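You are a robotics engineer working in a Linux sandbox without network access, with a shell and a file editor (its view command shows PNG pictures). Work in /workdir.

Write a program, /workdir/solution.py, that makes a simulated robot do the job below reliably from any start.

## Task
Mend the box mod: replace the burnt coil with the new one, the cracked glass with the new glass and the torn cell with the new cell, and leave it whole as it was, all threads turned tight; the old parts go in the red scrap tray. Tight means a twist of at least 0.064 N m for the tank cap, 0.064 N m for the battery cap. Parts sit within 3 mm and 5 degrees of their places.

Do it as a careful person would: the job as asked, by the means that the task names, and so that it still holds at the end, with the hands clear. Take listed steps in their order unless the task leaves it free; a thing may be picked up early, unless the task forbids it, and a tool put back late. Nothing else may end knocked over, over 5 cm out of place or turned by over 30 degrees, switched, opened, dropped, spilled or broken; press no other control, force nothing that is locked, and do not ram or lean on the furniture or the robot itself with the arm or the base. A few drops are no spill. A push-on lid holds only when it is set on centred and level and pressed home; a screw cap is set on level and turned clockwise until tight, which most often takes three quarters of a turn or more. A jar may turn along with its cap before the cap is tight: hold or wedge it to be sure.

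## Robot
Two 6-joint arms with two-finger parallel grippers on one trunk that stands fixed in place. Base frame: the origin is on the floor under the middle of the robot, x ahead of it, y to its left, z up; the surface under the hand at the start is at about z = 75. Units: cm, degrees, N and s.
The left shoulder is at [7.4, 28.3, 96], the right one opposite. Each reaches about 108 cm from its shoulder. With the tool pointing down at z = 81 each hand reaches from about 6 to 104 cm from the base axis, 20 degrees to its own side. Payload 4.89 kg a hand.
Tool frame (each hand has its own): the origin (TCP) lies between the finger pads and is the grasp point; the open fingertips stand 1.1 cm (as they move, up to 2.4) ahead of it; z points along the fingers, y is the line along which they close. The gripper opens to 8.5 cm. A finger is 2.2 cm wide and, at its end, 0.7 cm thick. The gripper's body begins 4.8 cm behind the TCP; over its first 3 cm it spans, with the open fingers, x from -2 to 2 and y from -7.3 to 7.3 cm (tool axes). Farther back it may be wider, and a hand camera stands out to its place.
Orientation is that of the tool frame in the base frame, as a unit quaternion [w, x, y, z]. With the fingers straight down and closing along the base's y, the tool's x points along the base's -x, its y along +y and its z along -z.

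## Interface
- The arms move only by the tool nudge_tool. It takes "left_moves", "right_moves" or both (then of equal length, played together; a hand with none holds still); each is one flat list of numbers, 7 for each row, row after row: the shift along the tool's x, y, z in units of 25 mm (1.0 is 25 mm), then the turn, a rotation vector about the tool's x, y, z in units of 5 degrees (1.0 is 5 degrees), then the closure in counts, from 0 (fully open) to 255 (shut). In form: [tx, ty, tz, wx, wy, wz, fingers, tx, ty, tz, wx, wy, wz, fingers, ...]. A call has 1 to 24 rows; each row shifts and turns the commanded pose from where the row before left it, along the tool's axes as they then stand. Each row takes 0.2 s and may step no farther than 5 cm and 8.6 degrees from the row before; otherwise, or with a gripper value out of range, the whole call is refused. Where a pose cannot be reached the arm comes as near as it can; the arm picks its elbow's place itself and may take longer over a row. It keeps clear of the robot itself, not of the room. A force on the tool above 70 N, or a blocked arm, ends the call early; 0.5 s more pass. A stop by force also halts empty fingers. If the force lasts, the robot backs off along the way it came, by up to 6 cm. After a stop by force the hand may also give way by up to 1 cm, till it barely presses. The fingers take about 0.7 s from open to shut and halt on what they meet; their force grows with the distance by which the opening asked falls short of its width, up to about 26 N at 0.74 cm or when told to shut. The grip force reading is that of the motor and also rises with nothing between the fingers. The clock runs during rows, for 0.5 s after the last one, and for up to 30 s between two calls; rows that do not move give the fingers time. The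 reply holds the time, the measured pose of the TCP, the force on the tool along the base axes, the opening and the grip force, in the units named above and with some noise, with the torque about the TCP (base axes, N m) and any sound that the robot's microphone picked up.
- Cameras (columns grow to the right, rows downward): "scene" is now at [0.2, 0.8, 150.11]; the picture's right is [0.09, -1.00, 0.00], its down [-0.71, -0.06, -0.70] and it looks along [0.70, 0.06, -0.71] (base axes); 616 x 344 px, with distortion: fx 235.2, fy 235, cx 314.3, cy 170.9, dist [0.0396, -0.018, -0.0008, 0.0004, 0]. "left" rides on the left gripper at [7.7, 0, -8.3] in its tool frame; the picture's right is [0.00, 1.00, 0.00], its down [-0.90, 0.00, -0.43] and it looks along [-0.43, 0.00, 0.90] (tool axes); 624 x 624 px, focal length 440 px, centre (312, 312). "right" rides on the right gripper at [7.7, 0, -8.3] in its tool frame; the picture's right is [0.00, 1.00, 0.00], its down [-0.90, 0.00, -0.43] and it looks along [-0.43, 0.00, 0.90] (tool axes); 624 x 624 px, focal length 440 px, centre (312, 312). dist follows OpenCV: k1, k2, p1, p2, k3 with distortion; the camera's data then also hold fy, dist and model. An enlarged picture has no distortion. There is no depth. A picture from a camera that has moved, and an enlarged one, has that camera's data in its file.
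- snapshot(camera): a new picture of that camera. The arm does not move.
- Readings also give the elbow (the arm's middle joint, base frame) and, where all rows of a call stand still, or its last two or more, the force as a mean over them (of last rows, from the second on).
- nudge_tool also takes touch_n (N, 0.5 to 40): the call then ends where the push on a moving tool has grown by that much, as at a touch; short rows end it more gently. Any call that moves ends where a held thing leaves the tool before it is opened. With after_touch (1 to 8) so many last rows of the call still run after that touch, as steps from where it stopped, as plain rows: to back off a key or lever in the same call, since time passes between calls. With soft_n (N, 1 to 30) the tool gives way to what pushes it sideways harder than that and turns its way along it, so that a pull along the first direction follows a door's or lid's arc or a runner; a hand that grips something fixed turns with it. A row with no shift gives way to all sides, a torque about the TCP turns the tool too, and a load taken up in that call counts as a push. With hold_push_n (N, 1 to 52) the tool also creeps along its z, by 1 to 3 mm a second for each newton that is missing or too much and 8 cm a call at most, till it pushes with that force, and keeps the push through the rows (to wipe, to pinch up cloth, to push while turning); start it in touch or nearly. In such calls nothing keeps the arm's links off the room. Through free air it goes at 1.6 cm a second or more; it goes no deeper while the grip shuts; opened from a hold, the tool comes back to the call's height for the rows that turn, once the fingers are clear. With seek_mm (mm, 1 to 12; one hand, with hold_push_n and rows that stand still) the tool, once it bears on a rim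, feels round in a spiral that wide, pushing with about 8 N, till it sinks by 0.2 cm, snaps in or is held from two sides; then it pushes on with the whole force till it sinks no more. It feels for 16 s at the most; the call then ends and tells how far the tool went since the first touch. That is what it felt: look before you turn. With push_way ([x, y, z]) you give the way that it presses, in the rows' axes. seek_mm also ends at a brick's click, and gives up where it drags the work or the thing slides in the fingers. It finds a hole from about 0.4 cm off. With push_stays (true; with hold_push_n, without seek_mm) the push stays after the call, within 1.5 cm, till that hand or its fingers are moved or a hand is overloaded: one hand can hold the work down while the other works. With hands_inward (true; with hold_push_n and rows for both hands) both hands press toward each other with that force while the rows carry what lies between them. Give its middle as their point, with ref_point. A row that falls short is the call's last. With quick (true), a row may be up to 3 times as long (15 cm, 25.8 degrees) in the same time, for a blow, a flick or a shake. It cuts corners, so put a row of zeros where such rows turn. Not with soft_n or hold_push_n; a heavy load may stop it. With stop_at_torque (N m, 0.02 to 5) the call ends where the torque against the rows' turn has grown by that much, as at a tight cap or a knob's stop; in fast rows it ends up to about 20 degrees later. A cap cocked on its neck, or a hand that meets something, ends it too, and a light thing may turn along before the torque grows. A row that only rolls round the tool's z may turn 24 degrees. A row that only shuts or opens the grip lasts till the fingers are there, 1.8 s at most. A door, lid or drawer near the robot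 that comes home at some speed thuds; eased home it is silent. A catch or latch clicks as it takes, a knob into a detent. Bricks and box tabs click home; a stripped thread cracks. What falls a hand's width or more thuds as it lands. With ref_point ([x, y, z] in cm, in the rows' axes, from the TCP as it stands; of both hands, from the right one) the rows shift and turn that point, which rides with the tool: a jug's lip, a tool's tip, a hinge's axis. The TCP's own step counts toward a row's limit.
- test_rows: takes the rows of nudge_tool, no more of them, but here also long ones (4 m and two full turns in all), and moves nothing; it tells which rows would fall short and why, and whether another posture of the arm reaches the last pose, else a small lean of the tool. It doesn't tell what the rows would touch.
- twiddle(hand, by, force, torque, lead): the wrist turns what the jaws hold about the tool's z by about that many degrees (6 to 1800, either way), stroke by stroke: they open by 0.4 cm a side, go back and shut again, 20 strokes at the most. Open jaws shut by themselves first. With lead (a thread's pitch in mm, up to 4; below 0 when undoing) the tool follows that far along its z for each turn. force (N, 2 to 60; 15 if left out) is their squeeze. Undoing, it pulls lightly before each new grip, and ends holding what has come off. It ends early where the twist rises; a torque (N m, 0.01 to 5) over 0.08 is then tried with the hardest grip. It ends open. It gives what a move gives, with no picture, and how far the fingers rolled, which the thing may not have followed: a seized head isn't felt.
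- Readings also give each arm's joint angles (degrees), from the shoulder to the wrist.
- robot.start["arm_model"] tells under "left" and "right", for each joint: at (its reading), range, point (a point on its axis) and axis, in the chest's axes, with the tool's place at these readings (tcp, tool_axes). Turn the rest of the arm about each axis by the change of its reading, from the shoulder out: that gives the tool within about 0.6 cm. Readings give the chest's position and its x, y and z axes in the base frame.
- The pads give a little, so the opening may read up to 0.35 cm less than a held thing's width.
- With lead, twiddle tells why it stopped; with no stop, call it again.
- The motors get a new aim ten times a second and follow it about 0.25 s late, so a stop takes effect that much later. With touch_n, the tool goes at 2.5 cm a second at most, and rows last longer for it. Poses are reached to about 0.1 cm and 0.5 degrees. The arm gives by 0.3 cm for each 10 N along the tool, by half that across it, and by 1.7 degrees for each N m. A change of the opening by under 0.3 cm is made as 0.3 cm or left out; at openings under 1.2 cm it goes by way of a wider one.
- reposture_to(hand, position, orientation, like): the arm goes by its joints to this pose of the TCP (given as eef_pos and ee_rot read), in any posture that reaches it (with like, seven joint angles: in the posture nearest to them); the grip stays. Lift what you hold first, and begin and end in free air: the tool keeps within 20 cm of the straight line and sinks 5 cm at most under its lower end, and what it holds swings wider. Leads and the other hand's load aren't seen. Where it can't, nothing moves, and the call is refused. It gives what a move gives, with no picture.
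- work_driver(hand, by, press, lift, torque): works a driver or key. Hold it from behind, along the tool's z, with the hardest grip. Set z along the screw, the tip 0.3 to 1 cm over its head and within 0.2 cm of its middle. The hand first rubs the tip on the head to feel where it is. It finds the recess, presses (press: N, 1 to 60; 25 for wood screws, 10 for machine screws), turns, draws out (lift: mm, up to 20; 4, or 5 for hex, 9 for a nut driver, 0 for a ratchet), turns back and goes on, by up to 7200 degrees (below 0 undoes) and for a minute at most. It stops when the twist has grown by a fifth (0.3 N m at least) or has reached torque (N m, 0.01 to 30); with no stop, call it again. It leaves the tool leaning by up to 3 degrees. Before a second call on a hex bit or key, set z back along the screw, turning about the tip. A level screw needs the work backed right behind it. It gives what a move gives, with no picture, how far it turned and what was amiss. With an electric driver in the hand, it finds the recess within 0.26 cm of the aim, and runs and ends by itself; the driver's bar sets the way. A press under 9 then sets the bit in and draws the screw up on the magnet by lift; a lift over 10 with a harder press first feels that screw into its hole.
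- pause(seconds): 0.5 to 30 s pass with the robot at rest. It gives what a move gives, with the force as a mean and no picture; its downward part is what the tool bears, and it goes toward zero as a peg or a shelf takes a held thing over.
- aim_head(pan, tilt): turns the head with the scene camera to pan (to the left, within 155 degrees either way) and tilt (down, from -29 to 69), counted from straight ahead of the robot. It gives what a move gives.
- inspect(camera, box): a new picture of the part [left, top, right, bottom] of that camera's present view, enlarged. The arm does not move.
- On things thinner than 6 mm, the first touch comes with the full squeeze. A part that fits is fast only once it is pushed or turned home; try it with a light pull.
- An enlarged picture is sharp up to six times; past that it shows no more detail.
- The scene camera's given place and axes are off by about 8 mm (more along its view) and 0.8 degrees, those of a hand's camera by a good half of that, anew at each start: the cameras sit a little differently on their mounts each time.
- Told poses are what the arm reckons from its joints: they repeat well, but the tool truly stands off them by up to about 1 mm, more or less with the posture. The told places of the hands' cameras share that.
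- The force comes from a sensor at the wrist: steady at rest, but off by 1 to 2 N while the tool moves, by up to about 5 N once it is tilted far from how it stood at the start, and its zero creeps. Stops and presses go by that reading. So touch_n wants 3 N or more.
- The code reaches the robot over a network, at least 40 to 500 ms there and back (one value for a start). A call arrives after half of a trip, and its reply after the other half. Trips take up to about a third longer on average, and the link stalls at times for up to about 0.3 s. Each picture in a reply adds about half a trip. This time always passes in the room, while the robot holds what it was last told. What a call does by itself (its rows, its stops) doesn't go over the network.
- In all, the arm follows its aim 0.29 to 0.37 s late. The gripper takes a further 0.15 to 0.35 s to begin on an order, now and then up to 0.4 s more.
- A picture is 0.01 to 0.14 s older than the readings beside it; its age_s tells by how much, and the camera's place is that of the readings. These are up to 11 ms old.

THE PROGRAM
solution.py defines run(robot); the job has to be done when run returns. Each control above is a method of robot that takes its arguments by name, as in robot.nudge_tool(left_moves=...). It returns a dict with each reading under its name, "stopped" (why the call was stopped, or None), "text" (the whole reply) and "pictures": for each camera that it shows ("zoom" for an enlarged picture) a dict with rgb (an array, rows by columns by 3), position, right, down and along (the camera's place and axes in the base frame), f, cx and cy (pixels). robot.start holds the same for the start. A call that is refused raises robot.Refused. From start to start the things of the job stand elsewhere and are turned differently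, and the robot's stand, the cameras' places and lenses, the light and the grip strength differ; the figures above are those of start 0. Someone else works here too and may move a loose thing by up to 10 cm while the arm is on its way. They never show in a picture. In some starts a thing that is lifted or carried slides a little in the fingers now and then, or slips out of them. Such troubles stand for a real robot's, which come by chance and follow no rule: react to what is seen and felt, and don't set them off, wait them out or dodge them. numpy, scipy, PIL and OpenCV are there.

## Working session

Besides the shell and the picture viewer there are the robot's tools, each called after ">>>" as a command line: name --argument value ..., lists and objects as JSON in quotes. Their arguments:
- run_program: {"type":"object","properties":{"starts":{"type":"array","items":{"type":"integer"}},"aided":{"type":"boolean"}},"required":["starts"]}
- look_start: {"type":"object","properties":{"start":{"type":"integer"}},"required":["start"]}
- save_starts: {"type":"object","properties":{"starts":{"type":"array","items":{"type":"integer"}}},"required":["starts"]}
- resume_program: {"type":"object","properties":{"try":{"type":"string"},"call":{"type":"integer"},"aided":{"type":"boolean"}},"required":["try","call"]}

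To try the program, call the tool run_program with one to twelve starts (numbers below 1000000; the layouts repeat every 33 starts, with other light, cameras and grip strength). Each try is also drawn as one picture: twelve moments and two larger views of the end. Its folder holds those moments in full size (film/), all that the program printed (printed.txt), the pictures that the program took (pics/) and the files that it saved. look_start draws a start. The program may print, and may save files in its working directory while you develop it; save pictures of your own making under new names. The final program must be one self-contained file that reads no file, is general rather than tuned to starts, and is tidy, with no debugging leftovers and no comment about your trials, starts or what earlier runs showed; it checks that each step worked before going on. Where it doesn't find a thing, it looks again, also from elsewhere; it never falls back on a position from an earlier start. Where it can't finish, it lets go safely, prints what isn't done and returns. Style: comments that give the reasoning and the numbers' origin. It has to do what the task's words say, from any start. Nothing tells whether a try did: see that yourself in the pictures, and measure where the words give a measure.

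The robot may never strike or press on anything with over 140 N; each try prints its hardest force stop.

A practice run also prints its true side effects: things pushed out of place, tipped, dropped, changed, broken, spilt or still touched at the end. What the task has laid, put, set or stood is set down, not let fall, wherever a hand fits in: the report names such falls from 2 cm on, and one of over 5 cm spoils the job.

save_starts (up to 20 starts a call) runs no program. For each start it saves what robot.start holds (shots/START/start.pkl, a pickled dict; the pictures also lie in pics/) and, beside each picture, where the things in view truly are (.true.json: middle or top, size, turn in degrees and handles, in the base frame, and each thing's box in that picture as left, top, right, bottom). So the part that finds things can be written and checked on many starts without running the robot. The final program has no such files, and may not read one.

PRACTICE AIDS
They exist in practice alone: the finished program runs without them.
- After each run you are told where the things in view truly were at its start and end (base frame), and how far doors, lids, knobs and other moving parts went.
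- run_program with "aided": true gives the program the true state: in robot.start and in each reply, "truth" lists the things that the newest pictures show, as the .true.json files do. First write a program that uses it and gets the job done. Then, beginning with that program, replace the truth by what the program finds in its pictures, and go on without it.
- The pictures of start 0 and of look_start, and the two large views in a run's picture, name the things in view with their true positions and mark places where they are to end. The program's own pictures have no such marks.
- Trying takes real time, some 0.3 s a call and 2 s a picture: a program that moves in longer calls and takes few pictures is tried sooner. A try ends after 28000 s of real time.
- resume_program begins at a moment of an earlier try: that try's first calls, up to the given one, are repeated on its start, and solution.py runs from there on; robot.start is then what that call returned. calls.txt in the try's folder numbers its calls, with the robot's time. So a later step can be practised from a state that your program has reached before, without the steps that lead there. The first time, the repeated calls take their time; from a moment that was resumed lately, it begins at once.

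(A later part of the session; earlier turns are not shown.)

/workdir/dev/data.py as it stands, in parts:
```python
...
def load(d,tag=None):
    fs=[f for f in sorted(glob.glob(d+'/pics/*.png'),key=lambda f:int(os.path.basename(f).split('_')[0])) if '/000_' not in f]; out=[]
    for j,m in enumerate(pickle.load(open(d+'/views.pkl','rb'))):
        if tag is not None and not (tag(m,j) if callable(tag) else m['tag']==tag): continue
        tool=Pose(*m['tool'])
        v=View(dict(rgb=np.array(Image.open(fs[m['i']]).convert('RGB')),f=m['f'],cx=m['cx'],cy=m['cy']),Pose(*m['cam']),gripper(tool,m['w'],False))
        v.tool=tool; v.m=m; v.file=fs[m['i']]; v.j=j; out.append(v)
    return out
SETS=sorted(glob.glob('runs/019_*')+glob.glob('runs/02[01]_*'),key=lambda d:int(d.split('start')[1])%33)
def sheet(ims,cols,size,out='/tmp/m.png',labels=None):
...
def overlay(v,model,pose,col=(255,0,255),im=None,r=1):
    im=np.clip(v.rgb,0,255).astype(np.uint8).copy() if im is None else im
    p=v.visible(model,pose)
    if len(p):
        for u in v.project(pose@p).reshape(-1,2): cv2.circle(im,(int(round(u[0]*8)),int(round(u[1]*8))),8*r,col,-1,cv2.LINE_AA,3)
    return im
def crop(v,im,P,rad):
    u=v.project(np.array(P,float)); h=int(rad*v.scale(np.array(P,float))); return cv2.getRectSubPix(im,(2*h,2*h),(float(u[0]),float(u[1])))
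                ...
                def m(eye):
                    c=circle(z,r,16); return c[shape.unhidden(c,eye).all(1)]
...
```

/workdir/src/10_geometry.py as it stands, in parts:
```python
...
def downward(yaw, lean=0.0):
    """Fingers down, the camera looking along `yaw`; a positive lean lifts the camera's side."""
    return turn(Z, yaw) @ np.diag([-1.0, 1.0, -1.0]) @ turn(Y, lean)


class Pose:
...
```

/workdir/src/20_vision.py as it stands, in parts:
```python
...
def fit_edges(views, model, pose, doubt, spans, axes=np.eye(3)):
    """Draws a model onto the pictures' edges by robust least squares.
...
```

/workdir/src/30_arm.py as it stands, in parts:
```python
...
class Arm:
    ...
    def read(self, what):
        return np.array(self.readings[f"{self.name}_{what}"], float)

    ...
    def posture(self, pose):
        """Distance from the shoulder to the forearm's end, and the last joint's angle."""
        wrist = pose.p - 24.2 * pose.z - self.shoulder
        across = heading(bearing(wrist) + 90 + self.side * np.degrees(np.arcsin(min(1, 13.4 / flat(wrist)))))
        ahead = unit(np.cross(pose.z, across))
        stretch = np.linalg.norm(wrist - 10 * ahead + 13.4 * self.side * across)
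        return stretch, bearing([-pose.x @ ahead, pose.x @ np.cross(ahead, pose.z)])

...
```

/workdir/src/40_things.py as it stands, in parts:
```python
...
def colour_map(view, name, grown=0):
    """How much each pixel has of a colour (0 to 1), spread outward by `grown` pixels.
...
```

View /tmp/m.png

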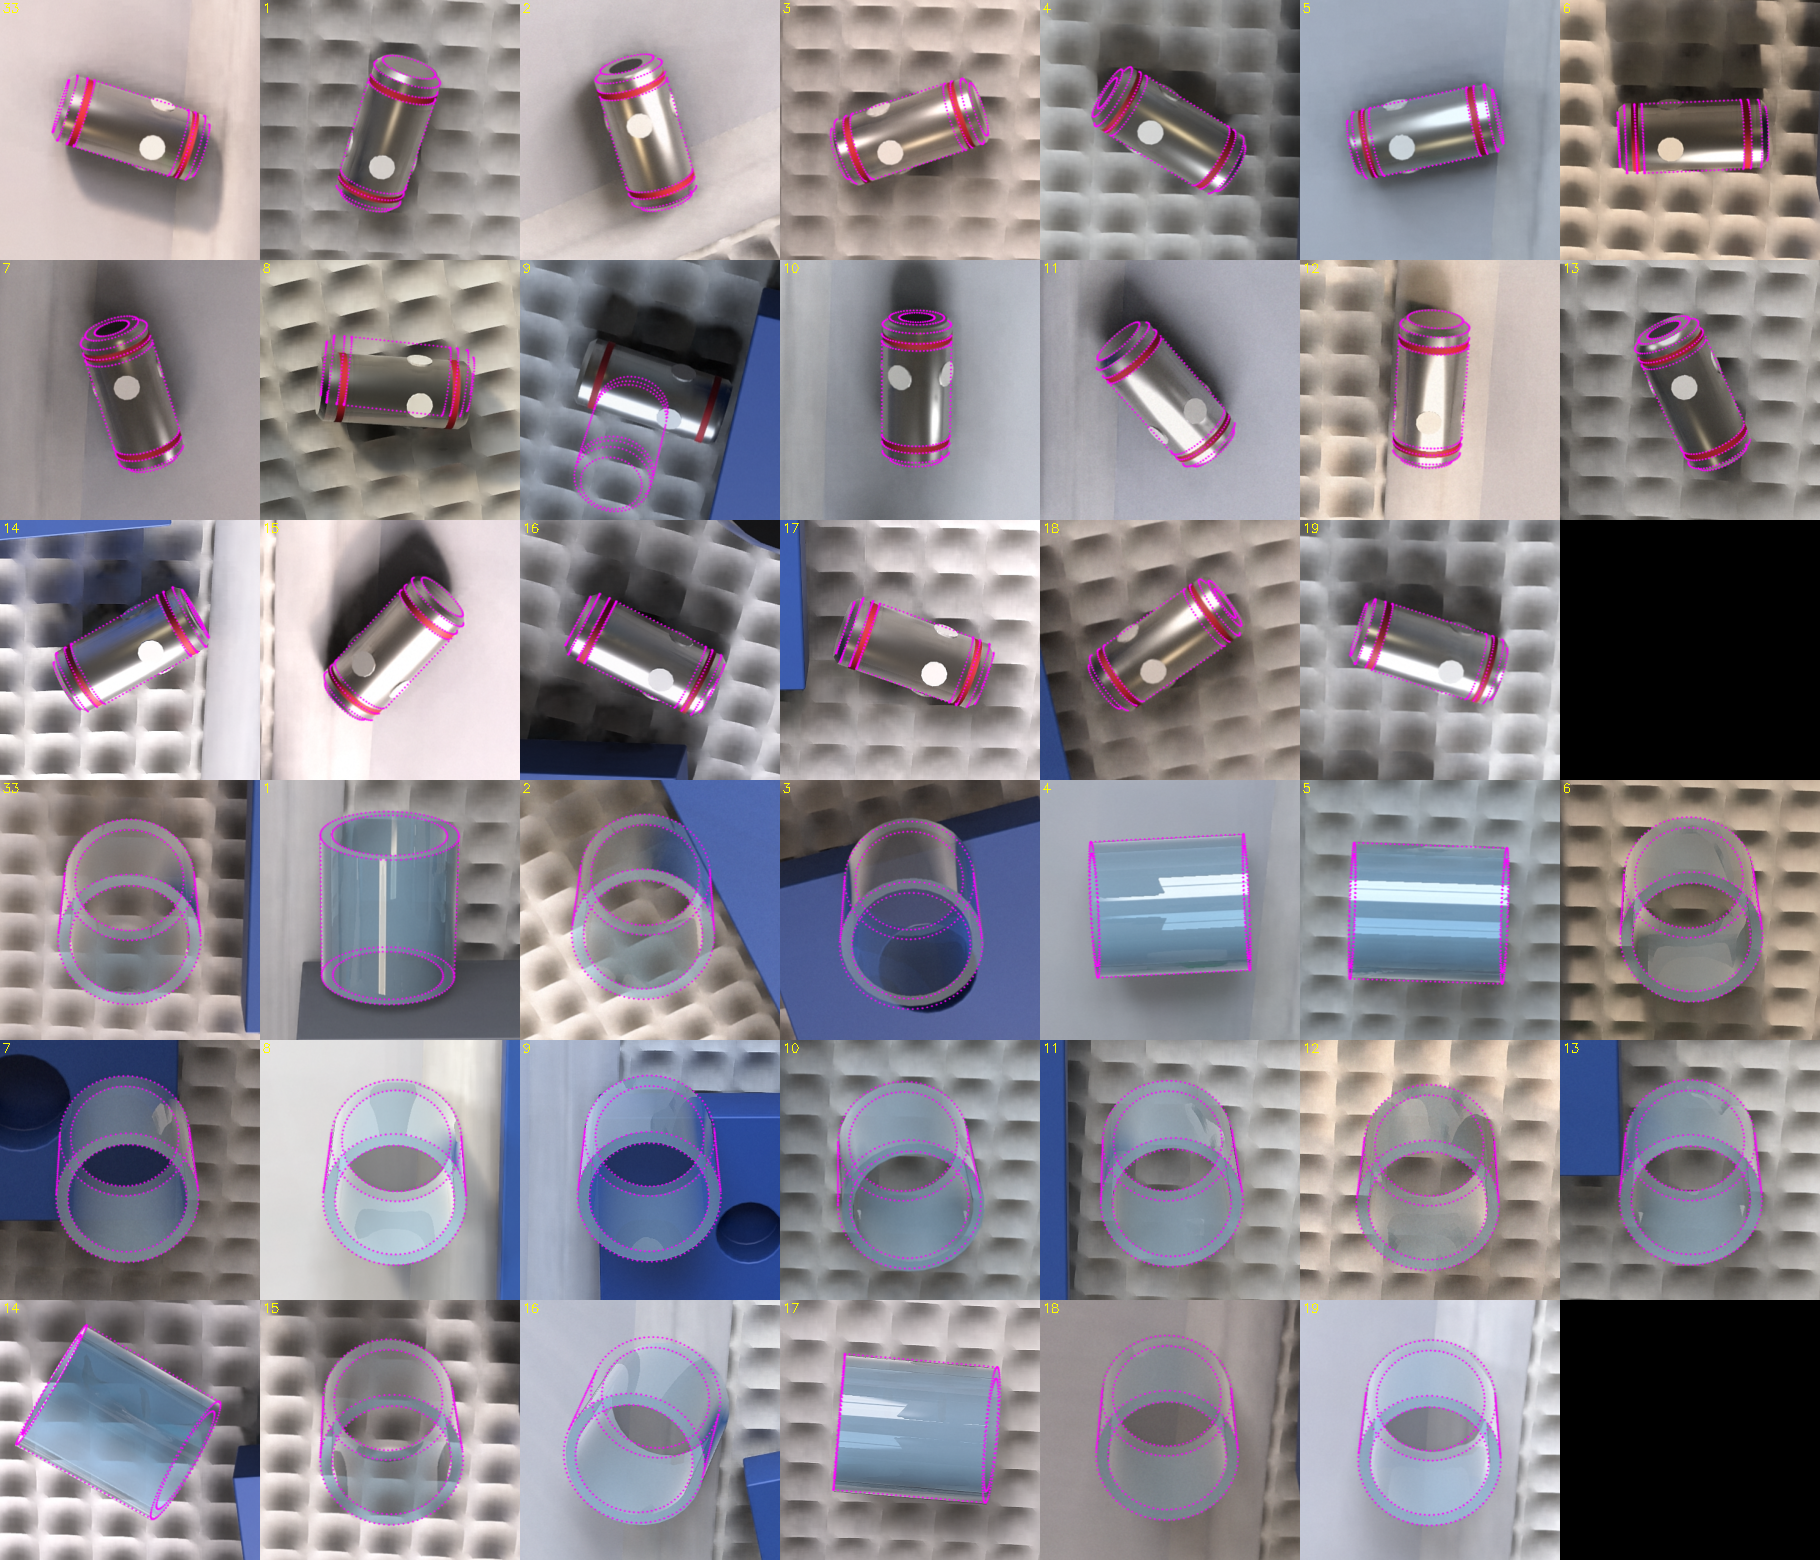

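```bash
cd /workdir && export OMP_NUM_THREADS=1 OPENBLAS_NUM_THREADS=1 && cat runs/020_start2/pics/004_*.json; echo; cat runs/020_start2/pics/003_*.json; python3 - <<'E'
exec(open('dev/data.py').read())
ims=[]
for d in SETS:
    fs=[f for f in sorted(glob.glob(d+'/pics/*.png')) if '/000_' not in f]; im=np.array(Image.open(fs[1]).convert('RGB')); ims.append(im)
print(im.shape)
M=np.zeros((4*285,5*380,3),np.uint8)
for i,im in enumerate(ims): M[i//5*285:(i//5+1)*285,i%5*380:(i%5+1)*380]=cv2.resize(im,(380,285),interpolation=cv2.INTER_AREA)
Image.fromarray(M).save('/tmp/m.png')
ims=[];L=[]
for d in SETS[:10]:
    for v in load(d,'mod'): ims.append(v.rgb); L.append(d[-3:])
sheet(ims,5,380,out='/tmp/m2.png',labels=L)
E
```

```text
{"position": [0.68, -0.35, 150.93], "right": [-0.0371, -0.9993, 0.0], "down": [-0.6443, 0.0239, -0.7644], "along": [0.7638, -0.0283, -0.6448], "f": 565.5, "cx": 322.3, "cy": 186.6, "age_s": 0.033}
{"position": [0.68, -0.34, 150.93], "right": [-0.0371, -0.9993, 0.0], "down": [-0.6444, 0.0239, -0.7643], "along": [0.7638, -0.0284, -0.6448], "f": 244.2, "cx": 314.3, "cy": 170.9, "fy": 243.9, "dist": [0.0396, -0.018, -0.0008, 0.0004, 0], "model": "radial", "age_s": 0.027}(346, 616, 3)
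```

View /tmp/m.png

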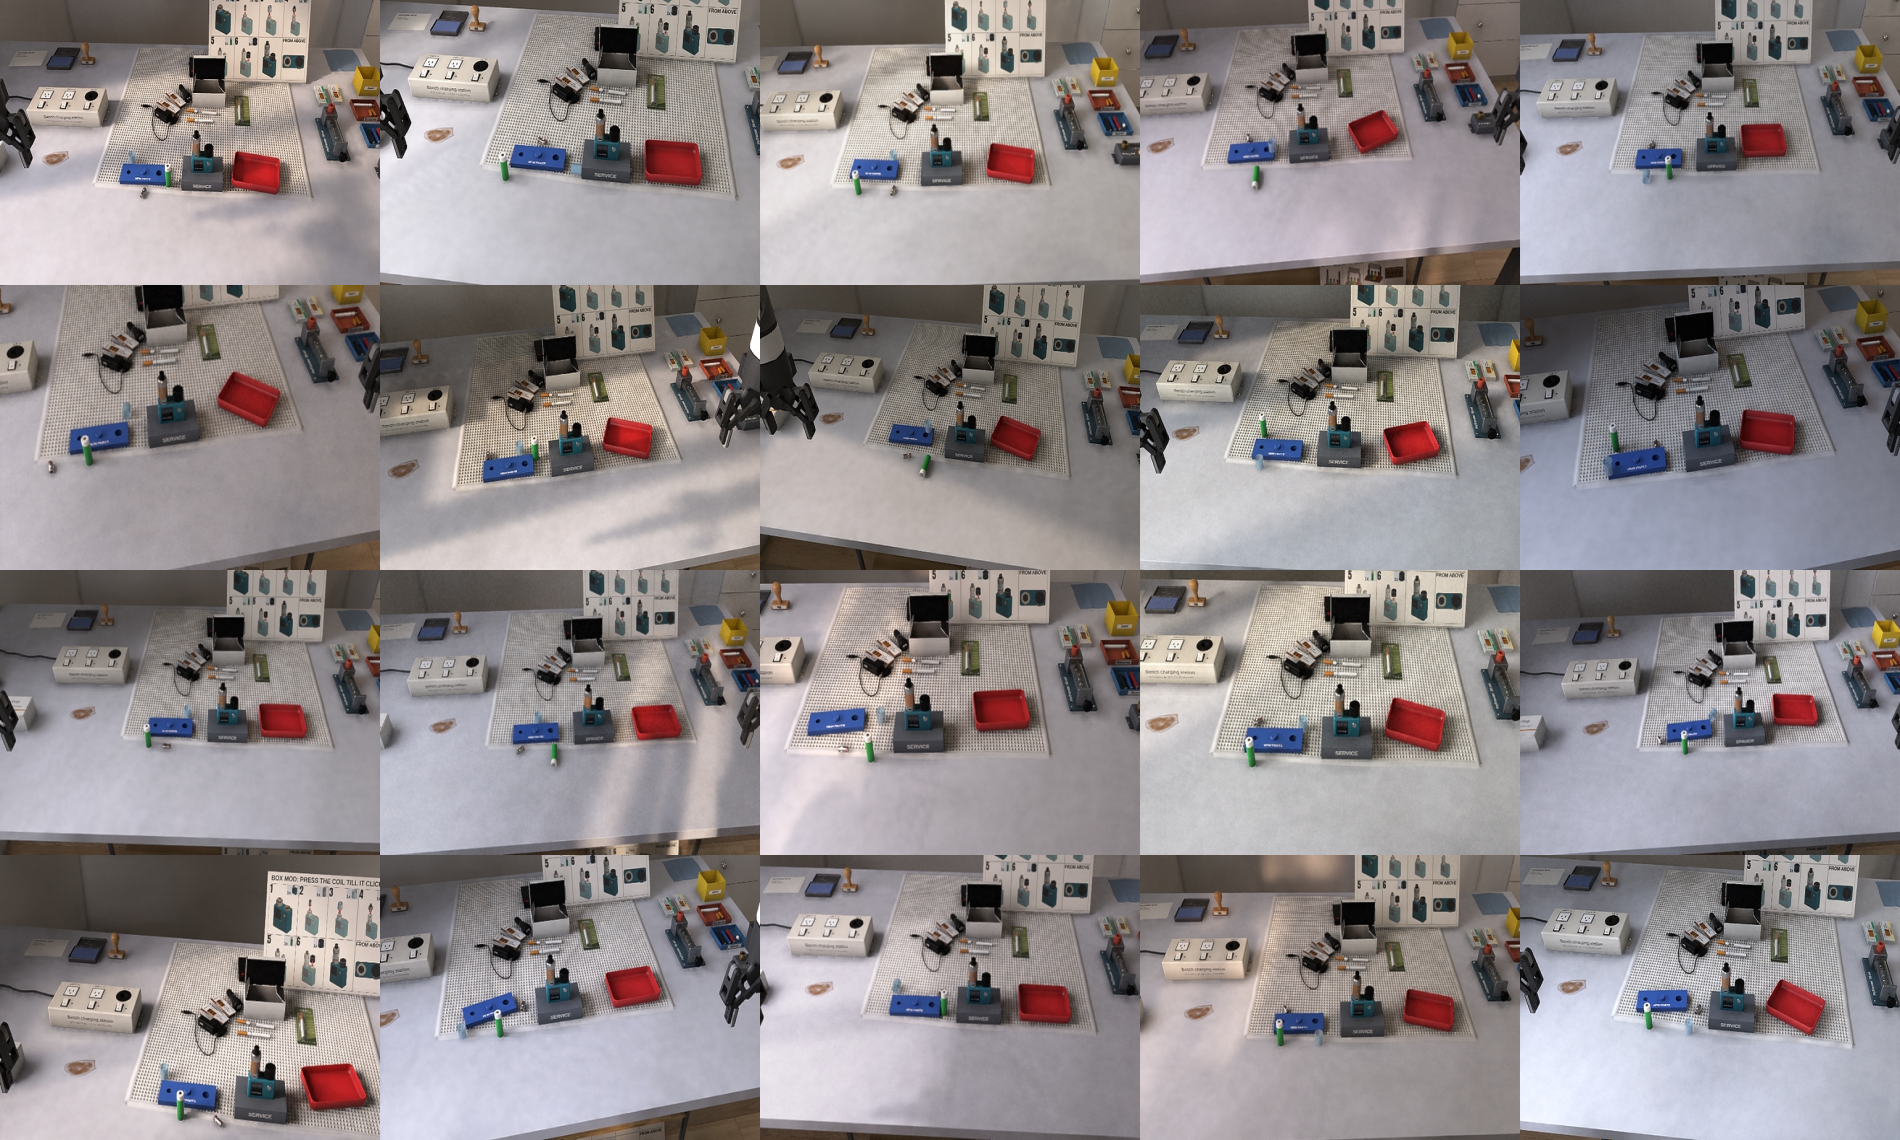

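View /tmp/m2.png

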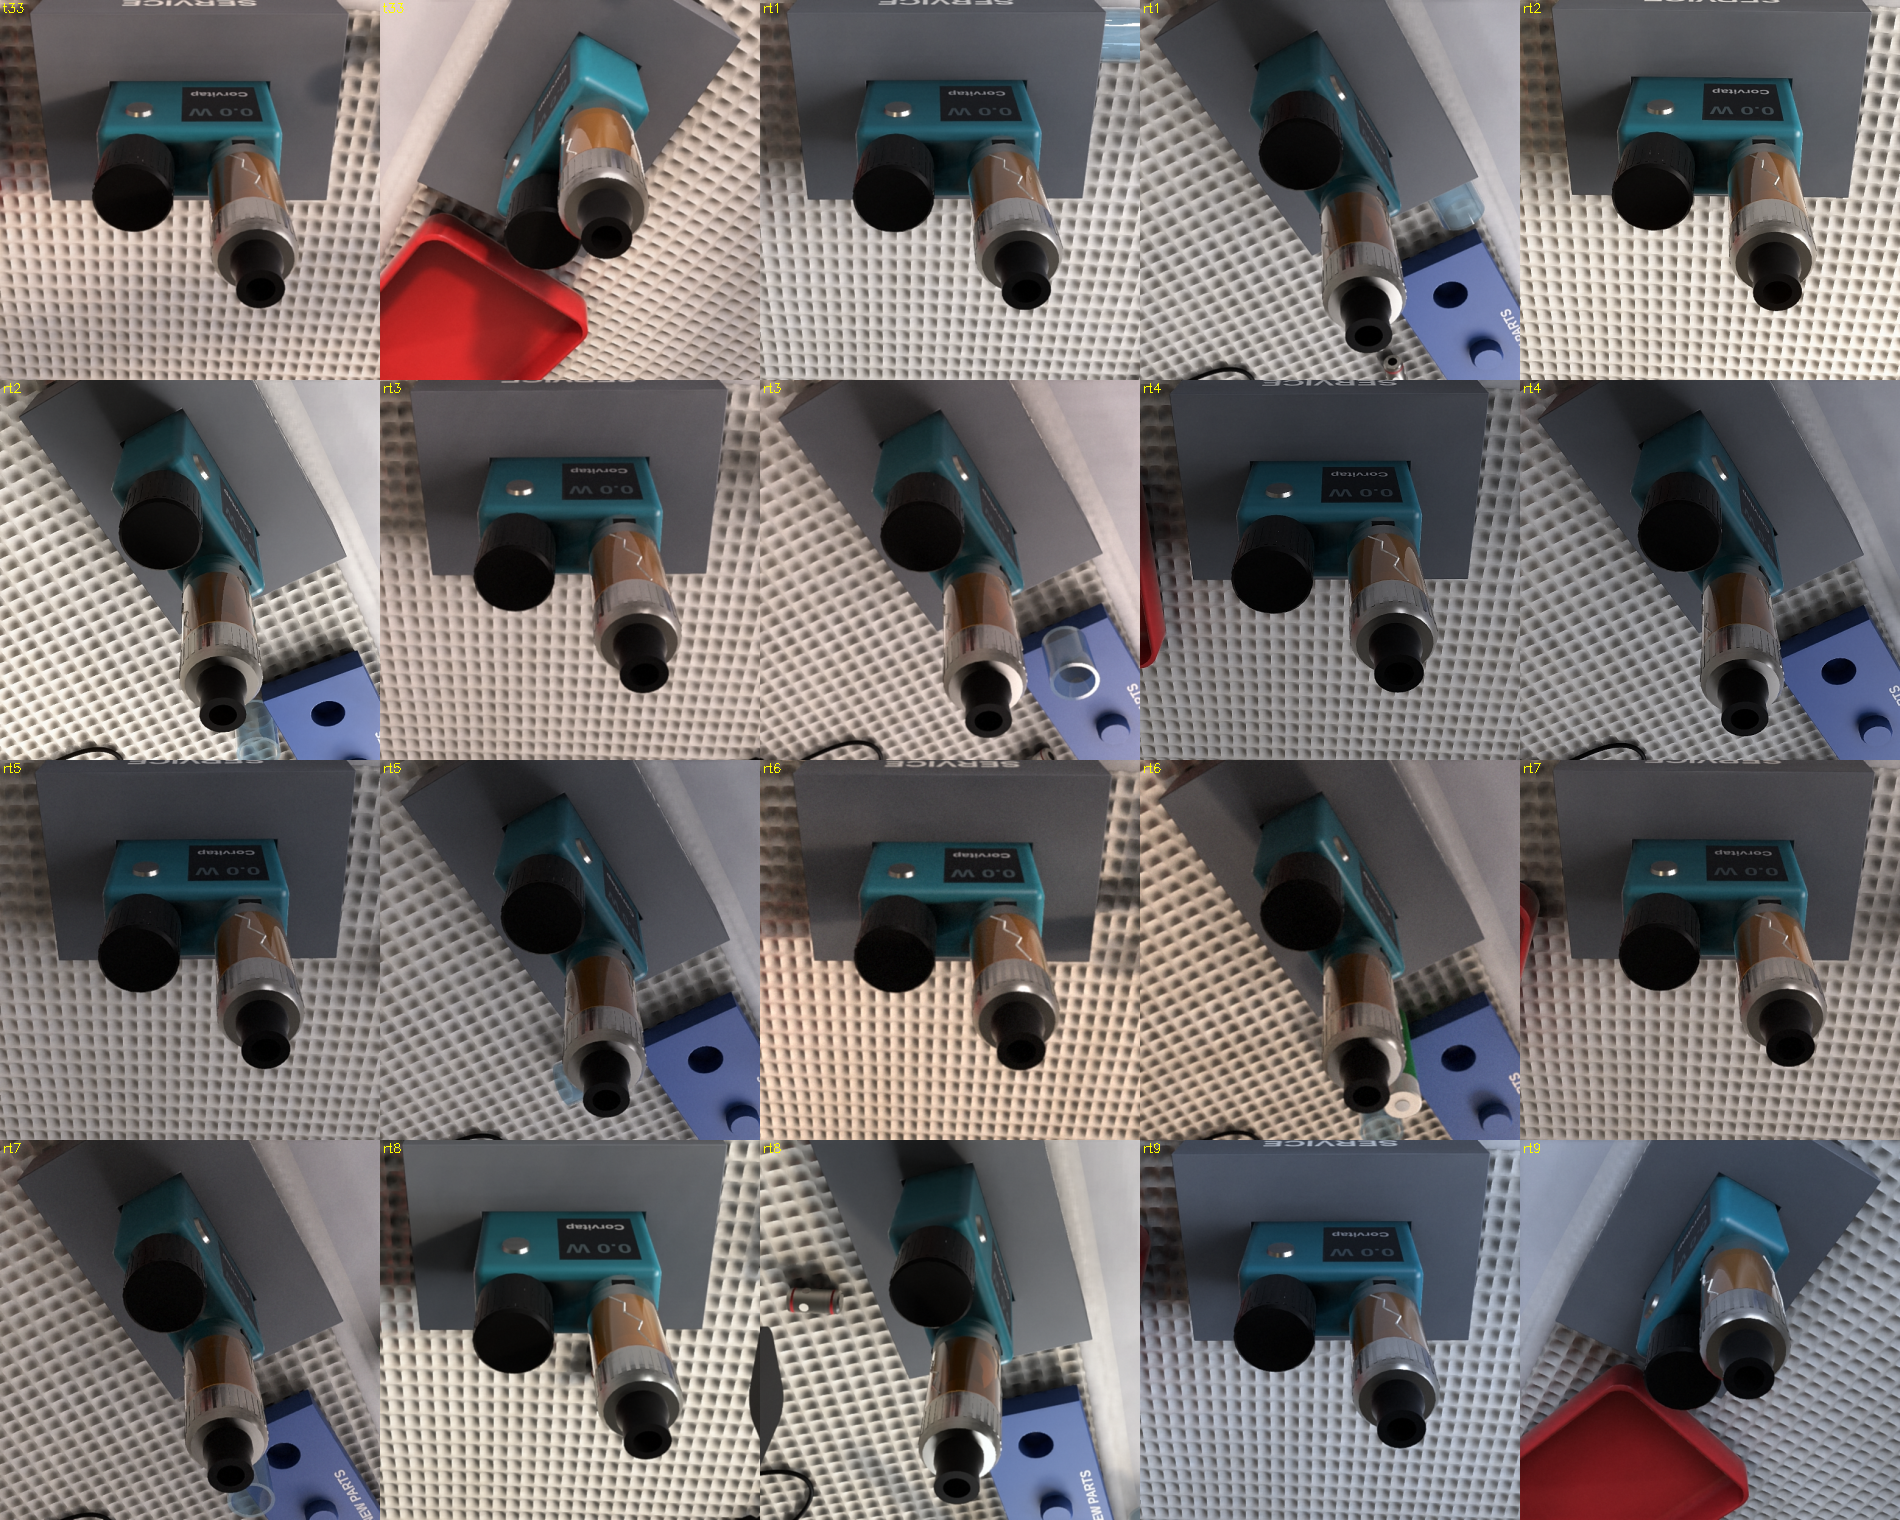

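```bash
cd /workdir && export OMP_NUM_THREADS=1 OPENBLAS_NUM_THREADS=1 && python3 - <<'E'
exec(open('dev/data.py').read())
A=[Arm(None,h,{}) for h in('left','right')]
for d in SETS:
    T=pickle.load(open(d+'/views.pkl','rb'))[-1]['truth']
    t=np.array(T['tank cap'][0]); b=t-[0,3.8,0]
    s=lambda p,z:' '.join('%.1f'%a.posture(Pose((p[0],p[1],z),downward(90)))[0] for a in A)
    rel=lambda n:(np.array(T[n][0])-t+[0,1.9,0])[:2] if n in T else None
    print(d.split('start')[1].rjust(2),t[:2],'tank90',s(t,90),'tank94',s(t,94),'| bat92',s(b,92.5),'| tray',rel('red scrap tray'),s(T['red scrap tray'][0],80),'hold',rel('new parts holder'),T['new parts holder'][1],'coil',rel('new coil'),'glass',rel('new glass'),'cell',rel('new cell'))
print(T.keys())
E
```

```text
33 [74.8  4.7] tank90 69.5 74.3 tank94 70.7 75.4 | bat92 72.1 73.0 | tray [  1.4 -17.5] 79.7 64.6 hold [ 0.  19.2] -90.0 coil [-5.8 18.6] glass [ 5.2 24.1] cell [-2.7 10.8]
 1 [79.8  4.7] tank90 73.9 78.4 tank94 75.0 79.5 | bat92 76.3 77.1 | tray [  1.8 -18.2] 84.4 69.5 hold [ 0.  19.2] -90.0 coil [ 5.9 19.3] glass [-2.8  8.1] cell [-5.9 27.4]
 2 [84.8  4.7] tank90 78.3 82.6 tank94 79.3 83.6 | bat92 80.6 81.4 | tray [  1.8 -22.8] 91.2 72.9 hold [ 1.2 21.9] -94.0 coil [-5.9 15.2] glass [ 5.1 16.3] cell [-5.8 26. ]
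 3 [79.8  4.7] tank90 73.9 78.4 tank94 75.0 79.5 | bat92 76.3 77.1 | tray [  4.1 -22.5] 88.8 70.4 hold [ 0.  19.2] -90.0 coil [ 5.8 21.1] glass [-0.2 12.2] cell [-8.7 17. ]
 4 [79.8 -0.3] tank90 76.2 75.9 tank94 77.3 77.0 | bat92 78.7 74.8 | tray [  5.2 -16.7] 89.2 71.7 hold [ 0.  19.2] -90.0 coil [ 5.4 22.5] glass [-6.4 22.6] cell [-5.8 15.2]
 5 [79.8 -5.3] tank90 78.8 73.6 tank94 79.8 74.7 | bat92 81.4 72.7 | tray [  4.6 -22.1] 95.5 68.8 hold [ 0.  19.2] -90.0 coil [-5.5 31.2] glass [ 6.3 11.9] cell [-5.4 21.7]
 6 [ 79.8 -10.3] tank90 81.5 71.5 tank94 82.5 72.7 | bat92 84.3 70.8 | tray [  3.8 -19.4] 96.5 67.6 hold [ 0.  19.2] -90.0 coil [ 5.3 25.5] glass [ 5.7 15.6] cell [ 2.4 10.8]
 7 [79.8  9.7] tank90 71.8 81.2 tank94 72.9 82.2 | bat92 74.0 79.7 | tray [  5.1 -17. ] 83.5 74.8 hold [ 1.9 19.3] -89.0 coil [-5.6 19.1] glass [ 4.  13.6] cell [-8.5 12.2]
 8 [84.8  9.7] tank90 76.3 85.3 tank94 77.4 86.2 | bat92 78.4 83.8 | tray [  3.7 -21.9] 89.2 76.5 hold [ 0.  19.2] -90.0 coil [8.6 2.6] glass [-5.  23.8] cell [ 5.8 24.7]
 9 [ 84.8 -10.3] tank90 85.6 76.1 tank94 86.5 77.1 | bat92 88.3 75.4 | tray [  2.6 -17.4] 97.9 71.7 hold [ 0.  19.2] -90.0 coil [ 4.5 13.9] glass [-2.  26.3] cell [ 5.9 24.8]
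10 [84.8 -5.3] tank90 82.9 78.0 tank94 83.9 79.1 | bat92 85.5 77.2 | tray [  2.9 -18.9] 95.9 72.6 hold [ 0.  19.2] -90.0 coil [-6.4 19.7] glass [ 5.5 13.6] cell [-5.8 25.8]
11 [ 84.8 -10.3] tank90 85.6 76.1 tank94 86.5 77.1 | bat92 88.3 75.4 | tray [  1.  -21.9] 99.8 69.5 hold [ 0.  19.2] -90.0 coil [-5.4 24.1] glass [ 4.9 18.4] cell [-8.2 13.3]
12 [84.8  9.7] tank90 76.3 85.3 tank94 77.4 86.2 | bat92 78.4 83.8 | tray [  7.2 -22.6] 92.6 79.6 hold [ 4.6 23.1] -84.0 coil [-3.7 19.7] glass [ 5.7 11. ] cell [-5.8 12.3]
13 [79.8 -0.3] tank90 76.2 75.9 tank94 77.3 77.0 | bat92 78.7 74.8 | tray [  4.8 -19. ] 90.3 70.7 hold [ 0.  19.2] -90.0 coil [ 5.8 24.4] glass [ 4.3 11.8] cell [-5.7 24.3]
14 [ 84.8 -10.3] tank90 85.6 76.1 tank94 86.5 77.1 | bat92 88.3 75.4 | tray [  7.3 -19. ] 102.5 76.2 hold [ 1.7 18.4] -86.0 coil [-1.1 28.1] glass [ 7.3 10.1] cell [-5.1 19.6]
15 [79.8 -5.3] tank90 78.8 73.6 tank94 79.8 74.7 | bat92 81.4 72.7 | tray [  6.6 -19.7] 95.4 71.2 hold [ 0.  19.2] -90.0 coil [-5.7 10.5] glass [ 5.5 26.5] cell [-5.4 20.2]
16 [ 89.8 -10.3] tank90 89.7 80.7 tank94 90.6 81.7 | bat92 92.3 80.0 | tray [  2.5 -23.5] 105.7 75.9 hold [ 2.4 20.3] -77.0 coil [ 2.1 10.5] glass [-4. 28.] cell [-5.2 17.5]
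17 [84.8 -0.3] tank90 80.5 80.2 tank94 81.5 81.2 | bat92 82.9 79.2 | tray [  2.1 -19.8] 92.6 72.7 hold [ 0.  19.2] -90.0 coil [ 4.9 12. ] glass [ 6.4 26. ] cell [-1.5 10.2]
18 [ 89.8 -10.3] tank90 89.7 80.7 tank94 90.6 81.7 | bat92 92.3 80.0 | tray [  3.4 -21.7] 105.1 77.0 hold [ 0.  19.2] -90.0 coil [ 5.2 23.6] glass [-5.5 13.1] cell [-5.7 24.4]
19 [79.8  4.7] tank90 73.9 78.4 tank94 75.0 79.5 | bat92 76.3 77.1 | tray [  3.9 -18.8] 86.4 71.3 hold [ 2.6 21.3] -83.0 coil [ 0.9 10.2] glass [-5.3 12. ] cell [-5.1 23.7]
dict_keys(['new glass', 'new cell', 'new coil', 'tank cap', 'battery cap', 'cracked glass', 'new parts holder', 'box mod', 'service cradle', 'red scrap tray', "puff tester's pump knob", 'charging lead', 'mains adapter', 'USB plug', "assembled e-cigarette's cartridge", "assembled e-cigarette's atomiser", '12 V socket switch', 'charging tip', 'tobacco cartridge pack', "near tobacco pack's tray", 'tobacco cartridge', "assembled e-cigarette's battery", "adapter's folding pins", 'blister cover', 'disposable e-cigarette', 'blister card'])
```

```bash
cd /workdir && export OMP_NUM_THREADS=1 OPENBLAS_NUM_THREADS=1
python3 - <<'E'
exec(open('dev/data.py').read())
ims=[];L=[]
for d in SETS[0:20:3]:
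    v=load(d,'wide')[0]
    ims+= [v.rgb]+[255*colour_map(v,c) for c in('red','pale blue','blue')]; L+=[d[-3:],'red','pale','blue']
sheet(ims[:24],8,245,labels=L)
ims=[v.rgb for d in SETS[2:20:6] for v in load(d,'wide')]
sheet(ims,5,380,out='/tmp/m2.png')
E
```

```text
(no output)
```

View /tmp/m.png

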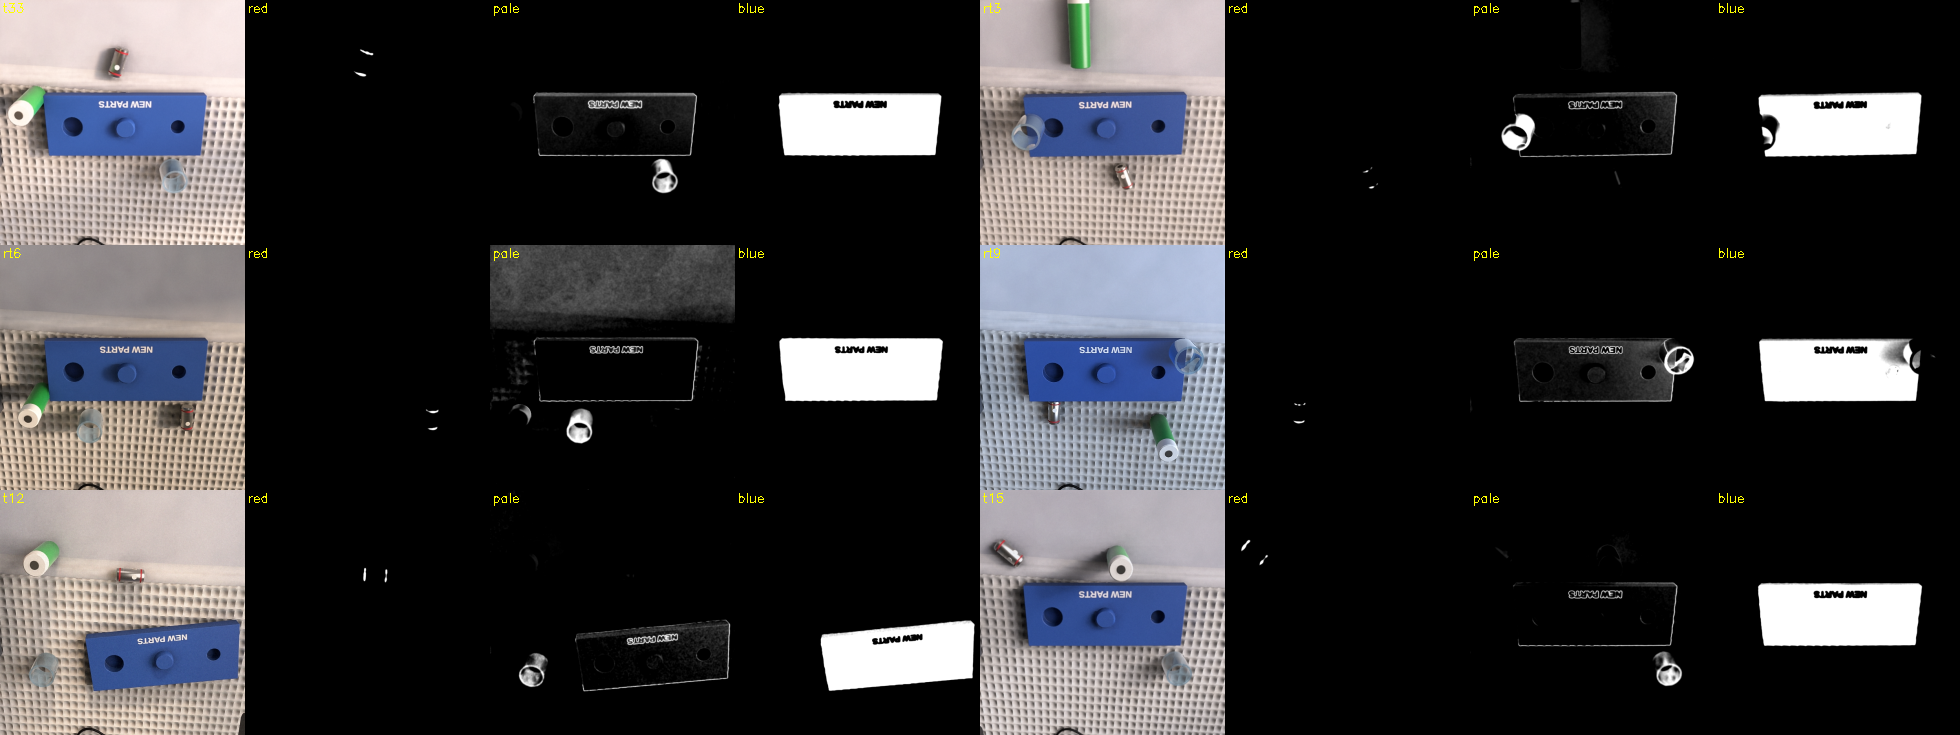

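View /tmp/m2.png

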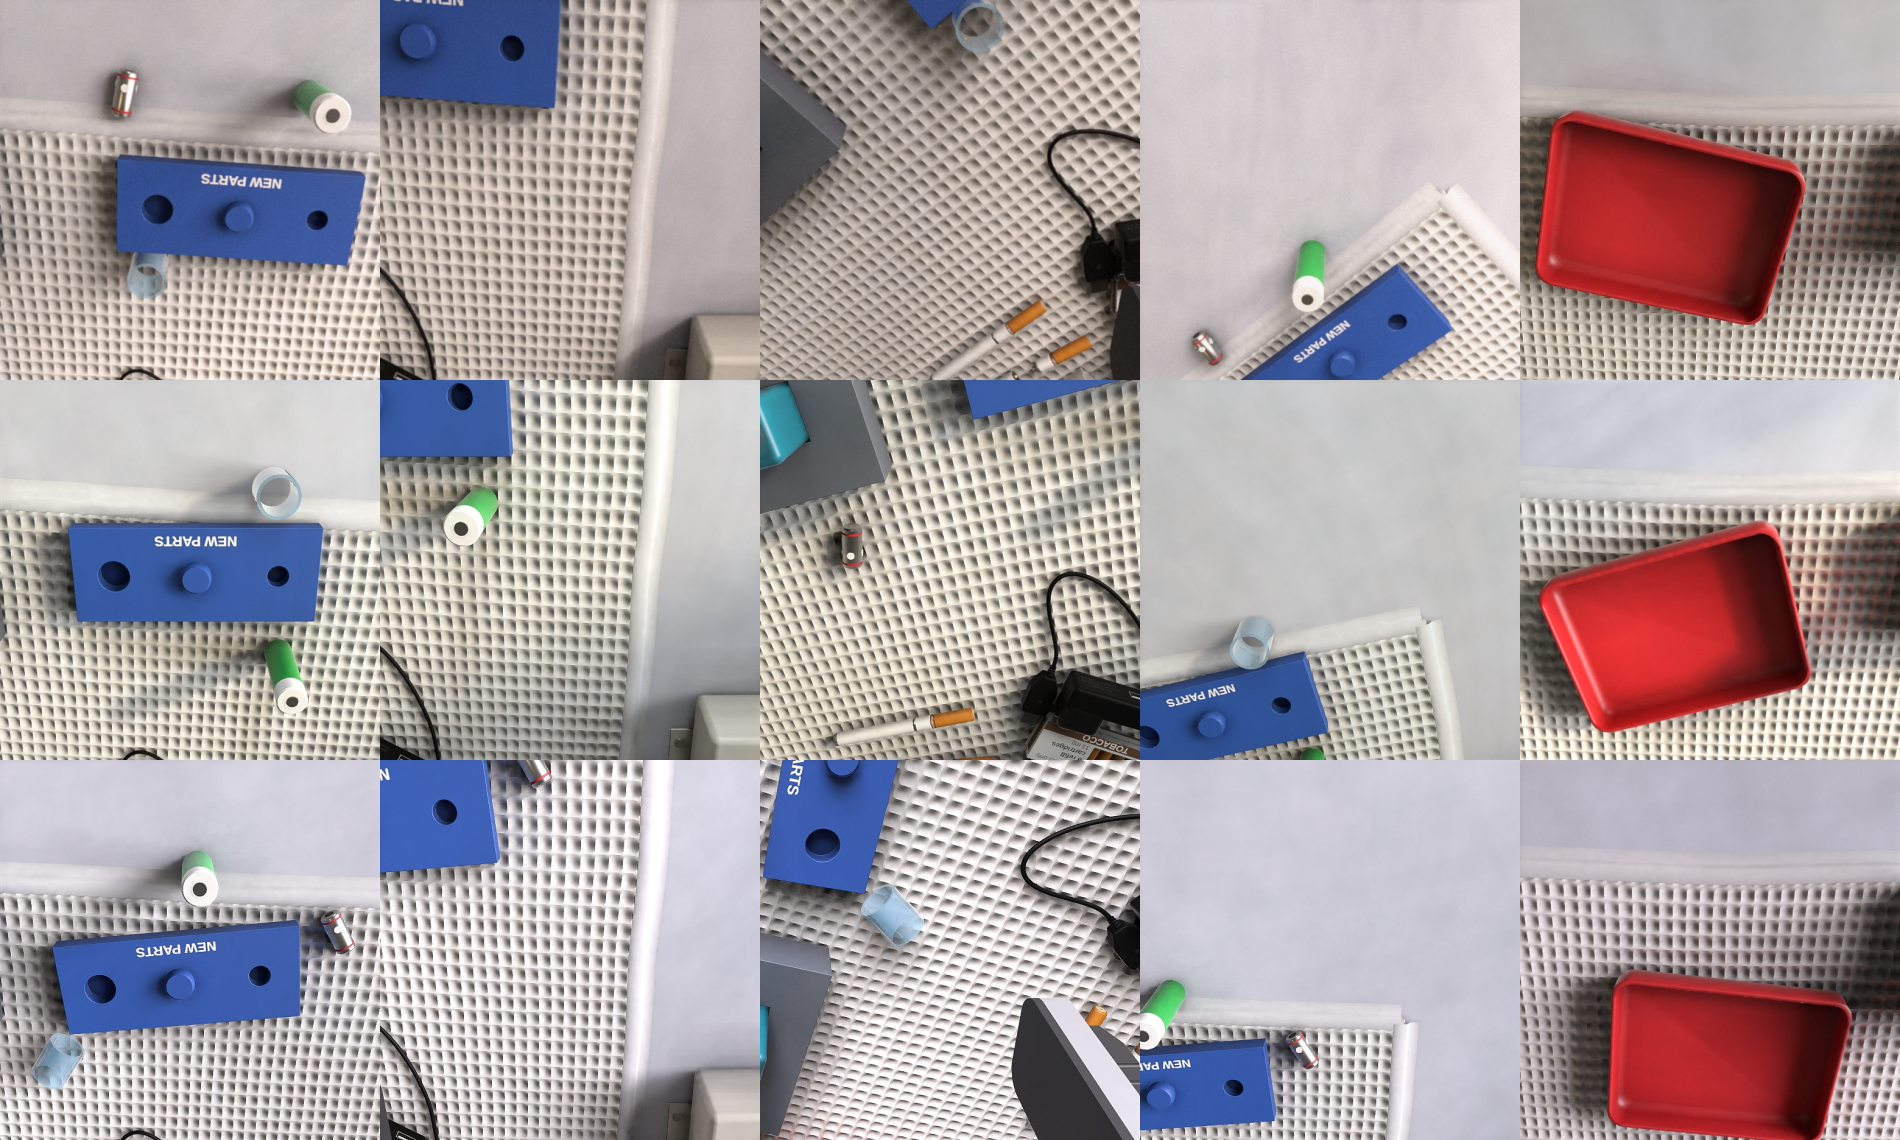

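```bash
cd /workdir && export OMP_NUM_THREADS=1 OPENBLAS_NUM_THREADS=1 && python3 - <<'E'
exec(open('dev/data.py').read())
ims=[]
for d in (SETS[8],SETS[17]):
    vs=load(d,'mod'); P=vs[0].m['point']
    for v in vs:
        t=Pose(P+[0,1.9,3]); b=Pose(P+[0,-1.9,-.55])
        t,f=fit_edges(vs,TANK_CAP.edges,t,(.2,.2,.2,0,0,0),(.2,.1,.05)); b,g=fit_edges(vs,BATTERY_CAP.edges,b,(.2,.2,.2,0,0,0),(.2,.1,.05))
        print(t.p-P,f,b.p-P,g)
        im=np.clip(255*(v.rgb/255)**.6,0,255).astype(np.uint8)
        ims.append(crop(v,overlay(v,BATTERY_CAP.edges,b,im=overlay(v,TANK_CAP.edges,t,im=im)),P+[0,0,.8],4.5))
sheet(ims,2,800)
E
ls runs/011_start0/pics runs/010_start0/pics runs/009_start0/pics runs/008_start0/pics | grep png | tr '\n' ' '
```

```text
[0.05 1.86 3.05] 0.42417070269584656 [ 0.04 -1.95 -0.57] 0.7283975481987
[0.05 1.86 3.05] 0.42417070269584656 [ 0.04 -1.95 -0.57] 0.7283975481987
[-0.01  1.93  3.04] 0.4093236029148102 [ 0.01 -1.89 -0.65] 0.6875342726707458
[-0.01  1.93  3.04] 0.4093236029148102 [ 0.01 -1.89 -0.65] 0.6875342726707458
100_left.png 164_left.png 163_zoom.png 172_zoom.png 190_zoom.png 209_zoom.png 227_zoom.png 246_zoom.png 264_zoom.png 266_zoom.png 267_left.png 276_zoom.png 277_right.png 279_right.png 288_zoom.png 289_zoom.png 334_zoom.png 351_zoom.png 412_left.png 417_left.png 419_left.png 421_left.png 442_zoom.png 447_zoom.png 450_zoom.png 451_zoom.png 454_left.png 457_right.png 458_zoom.png 462_left.png 465_left.png 467_zoom.png 475_zoom.png 482_left.png 495_left.png 
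```

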